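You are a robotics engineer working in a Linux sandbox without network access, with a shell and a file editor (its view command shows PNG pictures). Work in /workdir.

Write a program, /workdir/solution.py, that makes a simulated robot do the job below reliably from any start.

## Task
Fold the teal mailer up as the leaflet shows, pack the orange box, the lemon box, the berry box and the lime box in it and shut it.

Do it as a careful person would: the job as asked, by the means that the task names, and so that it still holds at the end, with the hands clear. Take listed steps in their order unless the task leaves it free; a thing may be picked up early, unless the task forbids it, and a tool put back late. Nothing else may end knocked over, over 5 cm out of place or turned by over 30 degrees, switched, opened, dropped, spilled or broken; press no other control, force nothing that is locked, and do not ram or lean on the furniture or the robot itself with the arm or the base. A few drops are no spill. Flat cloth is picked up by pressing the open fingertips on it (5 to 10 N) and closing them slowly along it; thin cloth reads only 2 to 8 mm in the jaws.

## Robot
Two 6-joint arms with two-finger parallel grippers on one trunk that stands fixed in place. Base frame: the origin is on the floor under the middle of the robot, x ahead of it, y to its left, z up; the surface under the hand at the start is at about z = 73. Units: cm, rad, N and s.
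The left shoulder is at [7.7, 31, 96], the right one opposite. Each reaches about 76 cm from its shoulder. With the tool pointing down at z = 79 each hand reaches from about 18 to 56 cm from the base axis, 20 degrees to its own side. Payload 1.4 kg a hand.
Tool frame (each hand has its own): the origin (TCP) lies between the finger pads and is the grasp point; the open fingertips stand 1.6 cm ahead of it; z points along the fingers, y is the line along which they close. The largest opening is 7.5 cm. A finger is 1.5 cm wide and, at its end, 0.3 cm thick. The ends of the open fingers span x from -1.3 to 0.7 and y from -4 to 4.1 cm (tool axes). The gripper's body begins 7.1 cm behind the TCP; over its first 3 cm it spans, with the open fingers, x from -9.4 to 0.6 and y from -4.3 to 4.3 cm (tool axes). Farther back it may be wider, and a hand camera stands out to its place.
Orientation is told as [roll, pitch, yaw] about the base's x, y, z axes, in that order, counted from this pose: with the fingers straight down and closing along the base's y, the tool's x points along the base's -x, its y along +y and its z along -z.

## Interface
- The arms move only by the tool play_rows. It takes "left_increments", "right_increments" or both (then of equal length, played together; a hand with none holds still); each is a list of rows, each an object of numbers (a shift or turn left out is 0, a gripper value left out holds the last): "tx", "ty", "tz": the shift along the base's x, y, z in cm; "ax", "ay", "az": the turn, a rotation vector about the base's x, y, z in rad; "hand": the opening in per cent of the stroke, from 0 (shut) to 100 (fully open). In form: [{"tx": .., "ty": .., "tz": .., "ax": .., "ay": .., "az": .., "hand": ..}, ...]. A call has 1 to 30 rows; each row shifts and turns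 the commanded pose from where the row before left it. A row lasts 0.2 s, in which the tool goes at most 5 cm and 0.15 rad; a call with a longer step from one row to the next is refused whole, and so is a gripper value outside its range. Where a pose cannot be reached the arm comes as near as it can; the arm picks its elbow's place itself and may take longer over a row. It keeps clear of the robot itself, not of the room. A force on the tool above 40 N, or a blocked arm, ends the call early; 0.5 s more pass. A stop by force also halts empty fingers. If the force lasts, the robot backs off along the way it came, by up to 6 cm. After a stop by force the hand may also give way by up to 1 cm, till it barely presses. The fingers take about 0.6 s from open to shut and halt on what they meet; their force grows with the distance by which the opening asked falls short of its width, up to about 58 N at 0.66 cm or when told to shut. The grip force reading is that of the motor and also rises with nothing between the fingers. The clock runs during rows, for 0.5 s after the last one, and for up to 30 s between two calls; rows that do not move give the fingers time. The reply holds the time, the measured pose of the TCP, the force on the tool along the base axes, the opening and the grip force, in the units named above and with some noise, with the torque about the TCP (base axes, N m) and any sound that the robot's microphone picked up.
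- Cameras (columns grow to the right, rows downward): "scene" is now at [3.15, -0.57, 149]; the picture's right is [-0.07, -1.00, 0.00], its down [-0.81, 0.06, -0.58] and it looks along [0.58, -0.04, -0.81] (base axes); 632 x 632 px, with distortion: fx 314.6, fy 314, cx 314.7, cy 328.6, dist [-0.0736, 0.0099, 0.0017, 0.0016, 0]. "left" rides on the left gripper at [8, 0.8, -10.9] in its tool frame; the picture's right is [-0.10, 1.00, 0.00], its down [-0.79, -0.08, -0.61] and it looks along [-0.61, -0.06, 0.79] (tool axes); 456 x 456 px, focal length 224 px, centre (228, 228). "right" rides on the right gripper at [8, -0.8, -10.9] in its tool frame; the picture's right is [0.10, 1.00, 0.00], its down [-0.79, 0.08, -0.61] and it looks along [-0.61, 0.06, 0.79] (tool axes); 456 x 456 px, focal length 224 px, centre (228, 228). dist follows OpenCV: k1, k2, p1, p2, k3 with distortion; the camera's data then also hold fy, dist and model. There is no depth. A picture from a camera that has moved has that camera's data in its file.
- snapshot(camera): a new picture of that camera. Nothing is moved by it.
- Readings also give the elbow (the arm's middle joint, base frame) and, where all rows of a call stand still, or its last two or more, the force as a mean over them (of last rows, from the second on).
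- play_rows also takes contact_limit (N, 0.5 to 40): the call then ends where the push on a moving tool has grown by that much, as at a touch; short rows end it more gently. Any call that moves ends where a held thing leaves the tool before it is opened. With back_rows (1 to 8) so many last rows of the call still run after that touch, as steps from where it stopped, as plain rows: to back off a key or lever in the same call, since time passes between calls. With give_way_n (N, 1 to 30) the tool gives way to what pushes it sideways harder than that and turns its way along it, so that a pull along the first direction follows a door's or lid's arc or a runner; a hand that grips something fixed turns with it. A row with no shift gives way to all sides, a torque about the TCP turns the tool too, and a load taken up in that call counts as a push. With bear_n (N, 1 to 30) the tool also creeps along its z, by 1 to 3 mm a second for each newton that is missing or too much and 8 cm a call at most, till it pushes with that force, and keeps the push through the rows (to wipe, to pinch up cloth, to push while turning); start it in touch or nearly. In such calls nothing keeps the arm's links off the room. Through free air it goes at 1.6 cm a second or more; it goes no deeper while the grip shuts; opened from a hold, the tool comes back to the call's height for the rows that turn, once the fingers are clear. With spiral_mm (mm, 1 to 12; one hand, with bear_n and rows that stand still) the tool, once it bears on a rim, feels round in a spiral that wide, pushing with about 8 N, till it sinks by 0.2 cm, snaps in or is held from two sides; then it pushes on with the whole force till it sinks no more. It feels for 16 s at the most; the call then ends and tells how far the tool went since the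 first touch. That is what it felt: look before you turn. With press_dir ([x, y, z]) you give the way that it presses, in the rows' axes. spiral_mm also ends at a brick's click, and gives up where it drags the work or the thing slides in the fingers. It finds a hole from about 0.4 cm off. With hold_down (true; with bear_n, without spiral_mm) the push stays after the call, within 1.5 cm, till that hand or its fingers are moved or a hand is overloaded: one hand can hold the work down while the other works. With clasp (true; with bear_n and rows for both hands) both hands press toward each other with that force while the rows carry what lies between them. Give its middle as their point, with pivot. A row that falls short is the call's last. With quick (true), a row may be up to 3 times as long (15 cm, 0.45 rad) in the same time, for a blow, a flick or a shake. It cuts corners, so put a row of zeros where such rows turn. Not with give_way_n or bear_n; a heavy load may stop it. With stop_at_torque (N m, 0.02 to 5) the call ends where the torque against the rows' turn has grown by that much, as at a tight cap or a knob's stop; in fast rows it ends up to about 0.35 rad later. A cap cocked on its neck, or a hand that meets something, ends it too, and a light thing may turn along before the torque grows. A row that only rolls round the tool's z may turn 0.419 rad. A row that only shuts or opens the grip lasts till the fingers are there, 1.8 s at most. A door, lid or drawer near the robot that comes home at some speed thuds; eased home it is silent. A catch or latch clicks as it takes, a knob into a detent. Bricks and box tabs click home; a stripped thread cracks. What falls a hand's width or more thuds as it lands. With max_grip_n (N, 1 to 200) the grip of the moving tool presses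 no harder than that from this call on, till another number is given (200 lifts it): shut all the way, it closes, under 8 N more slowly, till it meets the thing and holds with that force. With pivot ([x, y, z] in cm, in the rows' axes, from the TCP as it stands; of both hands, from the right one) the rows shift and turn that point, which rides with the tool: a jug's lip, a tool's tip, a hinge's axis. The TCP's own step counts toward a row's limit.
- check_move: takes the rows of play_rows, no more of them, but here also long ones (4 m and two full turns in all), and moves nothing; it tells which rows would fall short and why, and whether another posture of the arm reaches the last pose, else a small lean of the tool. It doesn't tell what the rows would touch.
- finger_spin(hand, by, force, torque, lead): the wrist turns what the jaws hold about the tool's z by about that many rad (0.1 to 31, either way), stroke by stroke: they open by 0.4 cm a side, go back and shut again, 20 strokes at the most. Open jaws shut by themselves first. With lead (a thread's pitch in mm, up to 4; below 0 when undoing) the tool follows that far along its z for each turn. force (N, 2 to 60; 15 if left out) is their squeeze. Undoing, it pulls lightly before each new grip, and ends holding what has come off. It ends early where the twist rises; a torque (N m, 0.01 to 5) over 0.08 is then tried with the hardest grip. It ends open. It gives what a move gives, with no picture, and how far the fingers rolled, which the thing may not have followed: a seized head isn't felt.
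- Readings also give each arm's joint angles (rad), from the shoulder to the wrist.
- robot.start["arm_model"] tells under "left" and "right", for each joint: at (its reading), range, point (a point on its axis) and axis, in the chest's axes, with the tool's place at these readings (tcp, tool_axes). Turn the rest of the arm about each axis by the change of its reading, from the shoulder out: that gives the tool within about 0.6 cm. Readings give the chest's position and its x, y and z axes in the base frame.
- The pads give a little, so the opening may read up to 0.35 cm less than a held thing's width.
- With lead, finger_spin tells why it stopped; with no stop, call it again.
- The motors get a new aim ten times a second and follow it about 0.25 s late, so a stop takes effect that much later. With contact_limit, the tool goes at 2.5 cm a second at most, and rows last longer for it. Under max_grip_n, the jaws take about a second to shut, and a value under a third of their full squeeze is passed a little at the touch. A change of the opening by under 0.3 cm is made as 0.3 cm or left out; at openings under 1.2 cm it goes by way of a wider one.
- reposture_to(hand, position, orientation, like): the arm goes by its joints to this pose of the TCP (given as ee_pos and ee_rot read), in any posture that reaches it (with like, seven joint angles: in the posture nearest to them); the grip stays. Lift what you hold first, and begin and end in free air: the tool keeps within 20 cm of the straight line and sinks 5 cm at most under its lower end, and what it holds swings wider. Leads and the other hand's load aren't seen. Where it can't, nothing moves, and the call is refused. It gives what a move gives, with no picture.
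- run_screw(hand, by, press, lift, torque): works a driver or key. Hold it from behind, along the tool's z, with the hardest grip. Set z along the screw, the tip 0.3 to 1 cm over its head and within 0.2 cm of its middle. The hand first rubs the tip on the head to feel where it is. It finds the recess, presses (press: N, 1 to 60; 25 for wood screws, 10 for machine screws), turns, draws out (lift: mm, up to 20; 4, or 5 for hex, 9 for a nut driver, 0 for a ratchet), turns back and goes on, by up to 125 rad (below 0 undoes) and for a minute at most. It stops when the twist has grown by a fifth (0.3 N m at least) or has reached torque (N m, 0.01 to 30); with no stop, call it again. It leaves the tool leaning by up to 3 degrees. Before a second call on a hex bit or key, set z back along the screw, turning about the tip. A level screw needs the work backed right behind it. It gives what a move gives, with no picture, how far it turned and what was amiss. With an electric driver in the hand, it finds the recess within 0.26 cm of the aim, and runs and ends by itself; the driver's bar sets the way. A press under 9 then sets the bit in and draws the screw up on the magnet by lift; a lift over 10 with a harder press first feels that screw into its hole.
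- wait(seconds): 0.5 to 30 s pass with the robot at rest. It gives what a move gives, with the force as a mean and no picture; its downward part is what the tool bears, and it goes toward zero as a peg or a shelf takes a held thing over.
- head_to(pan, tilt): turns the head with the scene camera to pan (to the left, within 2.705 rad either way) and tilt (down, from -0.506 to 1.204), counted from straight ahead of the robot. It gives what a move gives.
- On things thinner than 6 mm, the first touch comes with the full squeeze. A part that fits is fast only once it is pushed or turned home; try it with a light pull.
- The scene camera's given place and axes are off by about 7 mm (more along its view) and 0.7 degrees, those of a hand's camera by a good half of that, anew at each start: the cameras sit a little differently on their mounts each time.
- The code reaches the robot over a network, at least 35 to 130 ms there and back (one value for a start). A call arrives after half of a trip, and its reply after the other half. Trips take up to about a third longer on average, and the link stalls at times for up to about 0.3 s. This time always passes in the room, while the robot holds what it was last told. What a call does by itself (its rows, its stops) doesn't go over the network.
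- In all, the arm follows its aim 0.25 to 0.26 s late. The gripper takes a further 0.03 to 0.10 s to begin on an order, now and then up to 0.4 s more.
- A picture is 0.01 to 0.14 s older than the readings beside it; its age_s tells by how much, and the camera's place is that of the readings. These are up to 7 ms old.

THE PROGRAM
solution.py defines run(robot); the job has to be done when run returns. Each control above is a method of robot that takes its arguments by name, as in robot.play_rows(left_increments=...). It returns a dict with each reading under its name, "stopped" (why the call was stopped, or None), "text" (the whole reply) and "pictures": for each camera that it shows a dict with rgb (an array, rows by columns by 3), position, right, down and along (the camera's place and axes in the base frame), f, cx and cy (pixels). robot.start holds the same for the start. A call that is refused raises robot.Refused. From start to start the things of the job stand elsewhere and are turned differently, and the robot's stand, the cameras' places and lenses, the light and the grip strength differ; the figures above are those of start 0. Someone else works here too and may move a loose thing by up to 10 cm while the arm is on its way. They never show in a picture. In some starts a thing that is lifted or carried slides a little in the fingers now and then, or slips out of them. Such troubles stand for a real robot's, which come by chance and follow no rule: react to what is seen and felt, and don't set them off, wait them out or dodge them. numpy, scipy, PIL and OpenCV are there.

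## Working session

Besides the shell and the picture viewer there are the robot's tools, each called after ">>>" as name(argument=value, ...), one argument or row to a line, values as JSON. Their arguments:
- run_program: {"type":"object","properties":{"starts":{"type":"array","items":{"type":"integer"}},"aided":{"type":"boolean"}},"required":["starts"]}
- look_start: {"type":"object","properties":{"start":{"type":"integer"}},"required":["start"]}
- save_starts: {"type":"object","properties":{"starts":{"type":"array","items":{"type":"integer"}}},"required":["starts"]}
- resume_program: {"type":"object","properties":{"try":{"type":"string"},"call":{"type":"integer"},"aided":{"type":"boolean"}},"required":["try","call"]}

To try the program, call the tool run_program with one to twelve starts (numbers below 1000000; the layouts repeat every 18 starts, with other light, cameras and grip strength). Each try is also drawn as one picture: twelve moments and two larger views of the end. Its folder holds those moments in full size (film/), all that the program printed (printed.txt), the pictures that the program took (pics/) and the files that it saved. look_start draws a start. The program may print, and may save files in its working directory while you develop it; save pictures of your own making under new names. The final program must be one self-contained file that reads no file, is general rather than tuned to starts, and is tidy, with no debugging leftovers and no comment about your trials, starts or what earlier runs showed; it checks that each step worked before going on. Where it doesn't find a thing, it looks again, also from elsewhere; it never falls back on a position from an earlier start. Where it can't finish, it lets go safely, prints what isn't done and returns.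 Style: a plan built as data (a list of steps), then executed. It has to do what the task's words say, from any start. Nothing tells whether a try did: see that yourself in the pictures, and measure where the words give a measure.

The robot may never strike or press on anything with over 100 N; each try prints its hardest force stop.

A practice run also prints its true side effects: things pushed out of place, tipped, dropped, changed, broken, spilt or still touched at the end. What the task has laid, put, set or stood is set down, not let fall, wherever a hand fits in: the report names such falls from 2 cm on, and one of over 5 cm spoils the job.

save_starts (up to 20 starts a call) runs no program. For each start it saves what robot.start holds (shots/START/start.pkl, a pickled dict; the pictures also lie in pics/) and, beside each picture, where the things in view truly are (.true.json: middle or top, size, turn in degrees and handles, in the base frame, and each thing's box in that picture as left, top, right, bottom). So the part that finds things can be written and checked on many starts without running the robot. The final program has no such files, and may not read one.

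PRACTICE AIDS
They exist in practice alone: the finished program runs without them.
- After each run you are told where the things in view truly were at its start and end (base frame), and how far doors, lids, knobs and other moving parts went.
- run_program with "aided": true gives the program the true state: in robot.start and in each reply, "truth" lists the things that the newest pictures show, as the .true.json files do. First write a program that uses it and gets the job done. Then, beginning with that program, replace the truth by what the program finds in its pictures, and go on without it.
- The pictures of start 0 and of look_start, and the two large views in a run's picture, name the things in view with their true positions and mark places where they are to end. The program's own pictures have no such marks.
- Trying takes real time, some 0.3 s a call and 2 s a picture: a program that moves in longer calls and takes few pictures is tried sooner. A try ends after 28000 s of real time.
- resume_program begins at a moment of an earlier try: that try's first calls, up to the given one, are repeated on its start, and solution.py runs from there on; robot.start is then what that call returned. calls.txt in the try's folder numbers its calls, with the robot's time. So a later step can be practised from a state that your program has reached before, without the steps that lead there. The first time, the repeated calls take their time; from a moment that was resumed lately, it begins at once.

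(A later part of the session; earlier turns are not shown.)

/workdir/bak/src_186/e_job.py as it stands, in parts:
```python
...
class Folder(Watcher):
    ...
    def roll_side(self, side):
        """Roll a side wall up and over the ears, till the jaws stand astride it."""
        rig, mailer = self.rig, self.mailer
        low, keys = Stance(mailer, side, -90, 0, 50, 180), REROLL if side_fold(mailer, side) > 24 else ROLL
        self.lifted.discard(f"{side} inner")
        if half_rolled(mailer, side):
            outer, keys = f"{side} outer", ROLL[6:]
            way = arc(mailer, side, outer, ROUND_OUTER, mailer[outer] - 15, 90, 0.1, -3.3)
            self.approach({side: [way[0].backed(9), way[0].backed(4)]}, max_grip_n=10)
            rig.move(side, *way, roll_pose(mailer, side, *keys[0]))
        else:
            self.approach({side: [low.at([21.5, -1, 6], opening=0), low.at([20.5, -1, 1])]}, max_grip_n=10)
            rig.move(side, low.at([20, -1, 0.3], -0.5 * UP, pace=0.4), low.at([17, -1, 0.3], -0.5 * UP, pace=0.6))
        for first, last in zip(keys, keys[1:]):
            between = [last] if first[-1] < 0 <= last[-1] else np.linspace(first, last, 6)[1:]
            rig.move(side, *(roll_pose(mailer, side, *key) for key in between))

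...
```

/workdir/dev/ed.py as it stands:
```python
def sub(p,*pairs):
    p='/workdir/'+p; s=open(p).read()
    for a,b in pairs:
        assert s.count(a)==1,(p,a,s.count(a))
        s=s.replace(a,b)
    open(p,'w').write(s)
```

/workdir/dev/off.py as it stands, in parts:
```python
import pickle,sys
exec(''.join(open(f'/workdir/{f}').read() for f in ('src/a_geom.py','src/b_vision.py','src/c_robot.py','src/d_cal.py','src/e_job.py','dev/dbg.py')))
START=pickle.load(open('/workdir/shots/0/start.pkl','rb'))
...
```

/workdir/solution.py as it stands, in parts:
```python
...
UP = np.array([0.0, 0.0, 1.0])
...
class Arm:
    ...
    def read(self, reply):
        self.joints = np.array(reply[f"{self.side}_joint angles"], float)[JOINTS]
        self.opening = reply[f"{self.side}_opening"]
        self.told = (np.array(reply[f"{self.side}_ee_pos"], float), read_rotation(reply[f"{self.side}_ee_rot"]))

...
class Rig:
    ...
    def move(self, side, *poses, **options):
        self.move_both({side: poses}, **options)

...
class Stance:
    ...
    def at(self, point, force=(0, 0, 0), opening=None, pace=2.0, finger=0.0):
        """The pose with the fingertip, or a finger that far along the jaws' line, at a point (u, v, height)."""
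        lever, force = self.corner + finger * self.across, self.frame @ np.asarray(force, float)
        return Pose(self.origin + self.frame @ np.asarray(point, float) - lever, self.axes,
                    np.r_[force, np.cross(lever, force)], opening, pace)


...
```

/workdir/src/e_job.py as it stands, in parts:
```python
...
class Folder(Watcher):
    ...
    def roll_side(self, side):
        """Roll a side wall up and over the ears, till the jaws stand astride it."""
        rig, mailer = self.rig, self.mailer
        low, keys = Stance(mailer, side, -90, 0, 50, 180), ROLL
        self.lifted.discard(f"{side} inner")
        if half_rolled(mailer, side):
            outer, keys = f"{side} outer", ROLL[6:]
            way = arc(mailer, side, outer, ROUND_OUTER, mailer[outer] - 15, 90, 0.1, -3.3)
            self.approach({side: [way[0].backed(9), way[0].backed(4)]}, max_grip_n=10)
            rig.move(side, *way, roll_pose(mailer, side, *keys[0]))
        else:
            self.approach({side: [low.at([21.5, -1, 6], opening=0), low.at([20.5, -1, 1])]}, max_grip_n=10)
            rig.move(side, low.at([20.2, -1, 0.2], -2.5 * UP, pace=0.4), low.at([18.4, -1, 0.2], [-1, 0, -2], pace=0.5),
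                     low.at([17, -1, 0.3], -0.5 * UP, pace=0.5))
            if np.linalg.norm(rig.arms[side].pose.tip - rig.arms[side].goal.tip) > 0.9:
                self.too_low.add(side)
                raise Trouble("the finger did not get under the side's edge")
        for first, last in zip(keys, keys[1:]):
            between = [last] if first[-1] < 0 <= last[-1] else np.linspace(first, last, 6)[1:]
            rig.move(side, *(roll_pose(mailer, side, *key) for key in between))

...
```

View /tmp/g.png

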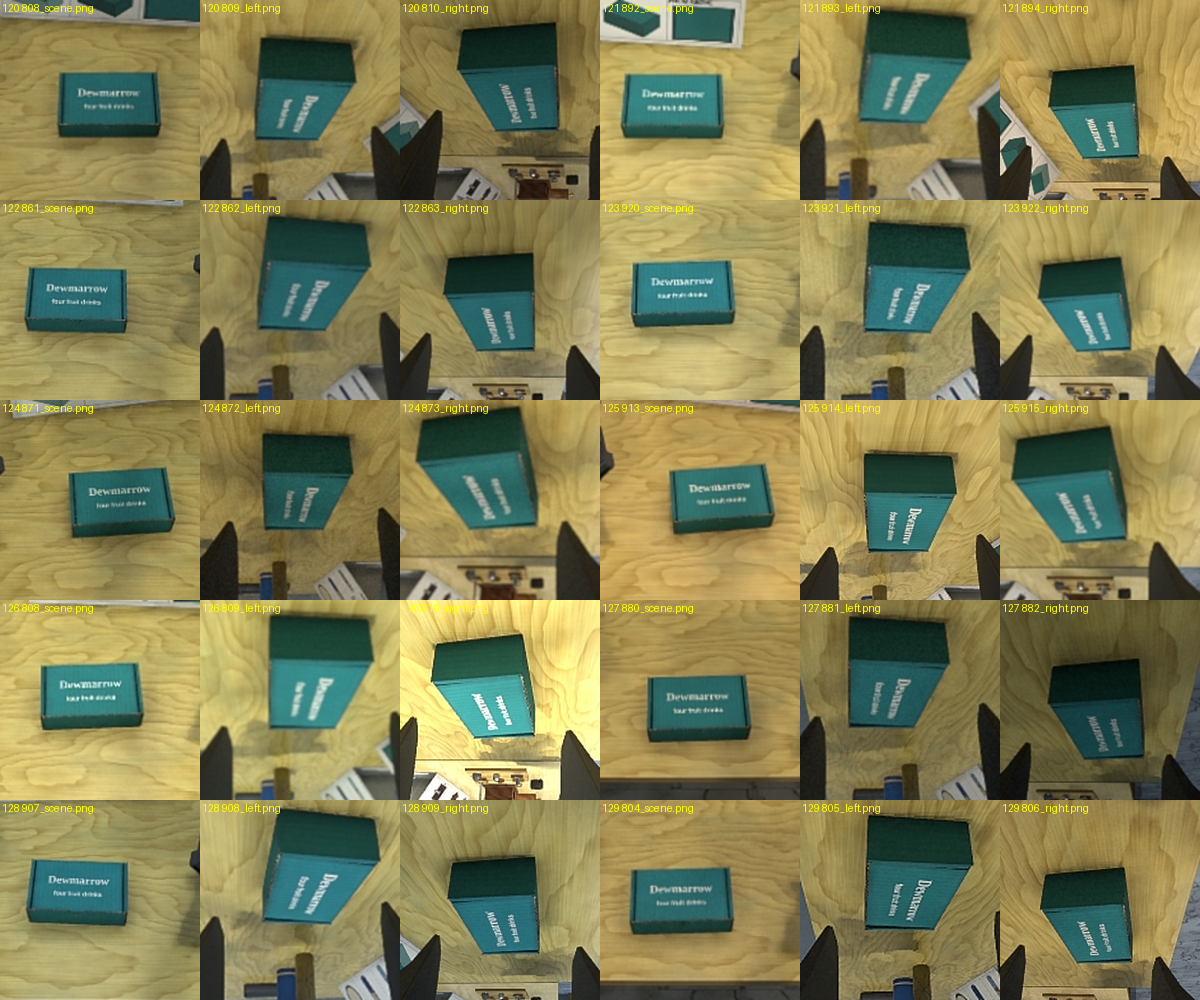

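```bash
cd /workdir && for s in 120 121 122 123 124 125 126 127 128 129; do echo == $s; cat runs/189_start$s/printed.txt | cut -c1-200; done; ls runs/189_start127
```

```text
== 120
== 121
roll the right side over and latch it: a move was cut short: stopped in row 8 (right hand): the force on the tool passed its limit at 40 N (the readings are from after the stop); the commanded pose is
roll the right side over and latch it: a move was cut short: stopped in row 8 (right hand): the force on the tool passed its limit at 40 N (the readings are from after the stop); the commanded pose is
lift the left side's edge: a move was cut short: stopped in row 4 (left hand): the held thing left the tool; the commanded pose is now the measured one
== 122
lift the right front ear's edge: a pose was out of reach
== 123
lift the left side's edge: a move was cut short: stopped in row 4 (left hand): the held thing left the tool; the commanded pose is now the measured one
roll the left side over and latch it: the finger did not get under the side's edge
roll the left side over and latch it: a move was cut short: stopped in row 8 (left hand): the force on the tool passed its limit at 40 N (the readings are from after the stop); the commanded pose is n
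move the boxes aside: the berry box is not where it was
== 124
lift the right side's edge: a move was cut short: stopped in row 4 (right hand): the held thing left the tool; the commanded pose is now the measured one
roll the right side over and latch it: the finger did not get under the side's edge
== 125
lift the left side's edge: a move was cut short: stopped in row 4 (left hand): the held thing left the tool; the commanded pose is now the measured one
roll the left side over and latch it: the finger did not get under the side's edge
roll the left side over and latch it: a move was cut short: stopped in row 9 (left hand): the force on the tool passed its limit at 40 N (the readings are from after the stop); the commanded pose is n
== 126
== 127
roll the left side over and latch it: a move was cut short: stopped in row 8 (left hand): the force on the tool passed its limit at 40 N (the readings are from after the stop); the commanded pose is n
roll the left side over and latch it: a move was cut short: stopped in row 8 (left hand): the force on the tool passed its limit at 40 N (the readings are from after the stop); the commanded pose is n
roll the left side over and latch it: a move was cut short: stopped in row 8 (left hand): the force on the tool passed its limit at 40 N (the readings are from after the stop); the commanded pose is n
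== 128
raise the back wall: a move was cut short: stopped in row 11 (right hand): the force on the tool passed its limit at 40 N (the readings are from after the stop); the commanded pose is now the measured
roll the left side over and latch it: a move was cut short: stopped in row 8 (left hand): the force on the tool passed its limit at 40 N (the readings are from after the stop); the commanded pose is n
== 129
calls.txt
film
film.png
pics
printed.txt
solution.py
```

```bash
cd /workdir && grep -n -i "stop\|force" runs/189_start127/calls.txt | head; head -5 runs/189_start127/calls.txt; n=$(grep -n -i "stop" runs/189_start127/calls.txt | head -1 | cut -d: -f1); [ -n "$n" ] && sed -n "$((n-4)),$((n+1))p" runs/189_start127/calls.txt | cut -c1-250; grep -n "def move_both" -A62 src/c_robot.py; grep -n "def at" -A10 src/*.py | head -30
```

```text
1 2.5 s play_rows
2 3.6 s head_to
3 3.8 s snapshot
4 7.1 s play_rows
5 7.3 s snapshot
258:    def move_both(self, paths, **options):
259-        for side, poses in paths.items():
260-            if poses[0].pace is None:
261-                self.arms[side].trim = np.zeros(6)
262-        self.play({side: self.arms[side].track(poses) for side, poses in paths.items()}, **options)
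263-
264-    def move_together(self, stages):
265-        """Move hands through lists of poses, stage by stage, so that they begin and end each stage at once."""
266-        for paths in zip(*stages.values()):
267-            self.move_both(dict(zip(stages, paths)))
268-
269-    def settle(self, *sides, within=0.12, tries=3):
270-        """Take out what the free hands still miss their goals by."""
271-        for _ in range(tries):
272-            arms = [self.arms[side] for side in sides]
273-            arms = [arm for arm in arms if np.linalg.norm(arm.pose.tip - arm.goal.tip) > within]
274-            if not arms:
275-                return
276-            for arm in arms:
277-                miss = arm.wanted - arm.joints
278-                moving = np.abs(miss) > 0.0015
279-                arm.trim = np.clip(np.where(moving, arm.trim + miss * 0.8, arm.trim), -2 * FRICTION, 2 * FRICTION)
280-                arm.lead = np.where(moving & (miss * arm.lead < 0), 0.6 * FRICTION * np.sign(miss), arm.lead)
281-            self.play({arm.side: [(arm.wanted, arm.force, None)] for arm in arms})
282-
283-    def follow(self, side, poses):
284-        """Lead a hand through poses under a load, making up for each miss by force; gives the force added last."""
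285-        extra = np.zeros(3)
286-        for pose in poses:
287-            pose.force[:3] += extra
288-            self.move(side, pose)
289-            extra = np.clip(extra + 1.3 * (pose.tip - self.arms[side].pose.tip), -3, 3)
290-        return extra
291-
292-    def lower(self, side):
293-        """Let a hand down till it touches something."""
294-        way = self.arms[side].pose.tip[2] - TABLE_Z - 1.2
295-        self.take(self.robot.play_rows(**{f"{side}_increments": [{"tz": -way / 12}] * 12}, contact_limit=6))
296-        self.recover(SIDES)
297-
298-    def free(self, side):
299-        """Ease off, open the jaws a little and draw a hand back from wherever it is."""
300-        arm = self.arms[side]
301-        rows = increments(arm.aim_at(arm.told), 8, arm.opening + 2)
302-        rows += increments(arm.pose.backed(8).tip - arm.pose.tip + 2 * UP, 5)
303-        self.take(self.robot.play_rows(**{f"{side}_increments": rows}))
304-        arm.rest_here()
305-        arm.guess_aim()
306-        if self.reply["stopped"]:
307-            self.recover([side])
308-
309-    def aim_anew(self, side):
310-        """Have the robot take a free hand's place for its aim."""
311-        arm = self.arms[side]
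312-        arm.rest_here()
313-        arm.aim, arm.aim_known = arm.told, True
314-        self.take(self.robot.reposture_to(hand=side, position=list(self.reply[f"{side}_ee_pos"]), like=list(
315-            self.reply[f"{side}_joint angles"]), orientation=list(self.reply[f"{side}_ee_rot"])))
316-
317-    def look(self, camera):
318-        reply = self.robot.snapshot(camera=camera)
319-        self.clicks += "click" in str(reply.get("heard"))
320-        view = View(camera, reply["pictures"][camera])
src/c_robot.py:353:    def at(self, point, force=(0, 0, 0), opening=None, pace=2.0, finger=0.0):
src/c_robot.py-354-        """The pose with the fingertip, or a finger that far along the jaws' line, at a point (u, v, height)."""
src/c_robot.py-355-        lever, force = self.corner + finger * self.across, self.frame @ np.asarray(force, float)
src/c_robot.py-356-        return Pose(self.origin + self.frame @ np.asarray(point, float) - lever, self.axes,
src/c_robot.py-357-                    np.r_[force, np.cross(lever, force)], opening, pace)
--
src/g_plan.py:26:def at_least(limits, ease):
src/g_plan.py-27-    """A test that creases stand at these angles or beyond; it asks a little less after each further try."""
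src/g_plan.py-28-    return lambda job, tried: all(job.mailer[name] >= low - ease * max(tried - 1, 0) for name, low in limits.items())
src/g_plan.py-29-
src/g_plan.py-30-
src/g_plan.py-31-def survey(count):
src/g_plan.py-32-    return Step("survey the table", (Job.survey,), lambda job, _: len(job.sightings) >= count)
src/g_plan.py-33-
src/g_plan.py-34-
src/g_plan.py-35-def slide(place, slack=1.3):
src/g_plan.py-36-    def done(job, tried):
```

```bash
cd /workdir && python3 - <<'E'
exec(open('/workdir/dev/ed.py').read())
sub('src/e_job.py',('''            rig.move(side, low.at([20.2, -1, 0.2], -2.5 * UP, pace=0.4), low.at([18.4, -1, 0.2], [-1, 0, -2], pace=0.5),
                     low.at([17, -1, 0.3], -0.5 * UP, pace=0.5))
''','''            rig.move(side, low.at([20, -1, 0.3], -0.5 * UP, pace=0.4), low.at([17, -1, 0.3], -0.5 * UP, pace=0.6))
'''))
E
cat src/[a-y]_*.py > solution.py && python3 -c "import solution" && diff bak/solution_184.py solution.py; awk 'length>120' solution.py | wc -l; cp solution.py bak/solution_190.py
```

```text
1099a1100
>         self.too_low = set()                                                # sides whose edge a finger ran into
1483a1485
>         self.too_low.discard(side)
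1581a1584,1586
>             if np.linalg.norm(rig.arms[side].pose.tip - rig.arms[side].goal.tip) > 0.9:
>                 self.too_low.add(side)
>                 raise Trouble("the finger did not get under the side's edge")
2039,2041c2044,2049
<     lift = Step(f"lift the {side} side's edge", (Job.lift_side, side),
<                 lambda job, _: inner in job.lifted or job.mailer[inner] + job.mailer[rim] + 2 * job.mailer[outer] > 11,
<                 {inner: 8, rim: 8}, (), 8)
---
> 
>     def edge_up(job, _):
>         shows = job.mailer[inner] + job.mailer[rim] + 2 * job.mailer[outer] > 11
>         return inner in job.lifted or shows and side not in job.too_low
> 
>     lift = Step(f"lift the {side} side's edge", (Job.lift_side, side), edge_up, {inner: 8, rim: 8}, (), 8)
2072c2080
<     fold("crease the tuck flap", (Job.crease_tuck,), {"tuck": 60}, {"tuck": 72, "lid": -10}, (slide("upright"),)),
---
>     fold("crease the tuck flap", (Job.crease_tuck,), {"tuck": 65}, {"tuck": 72, "lid": -10}, (slide("upright"),), 5),
0
```

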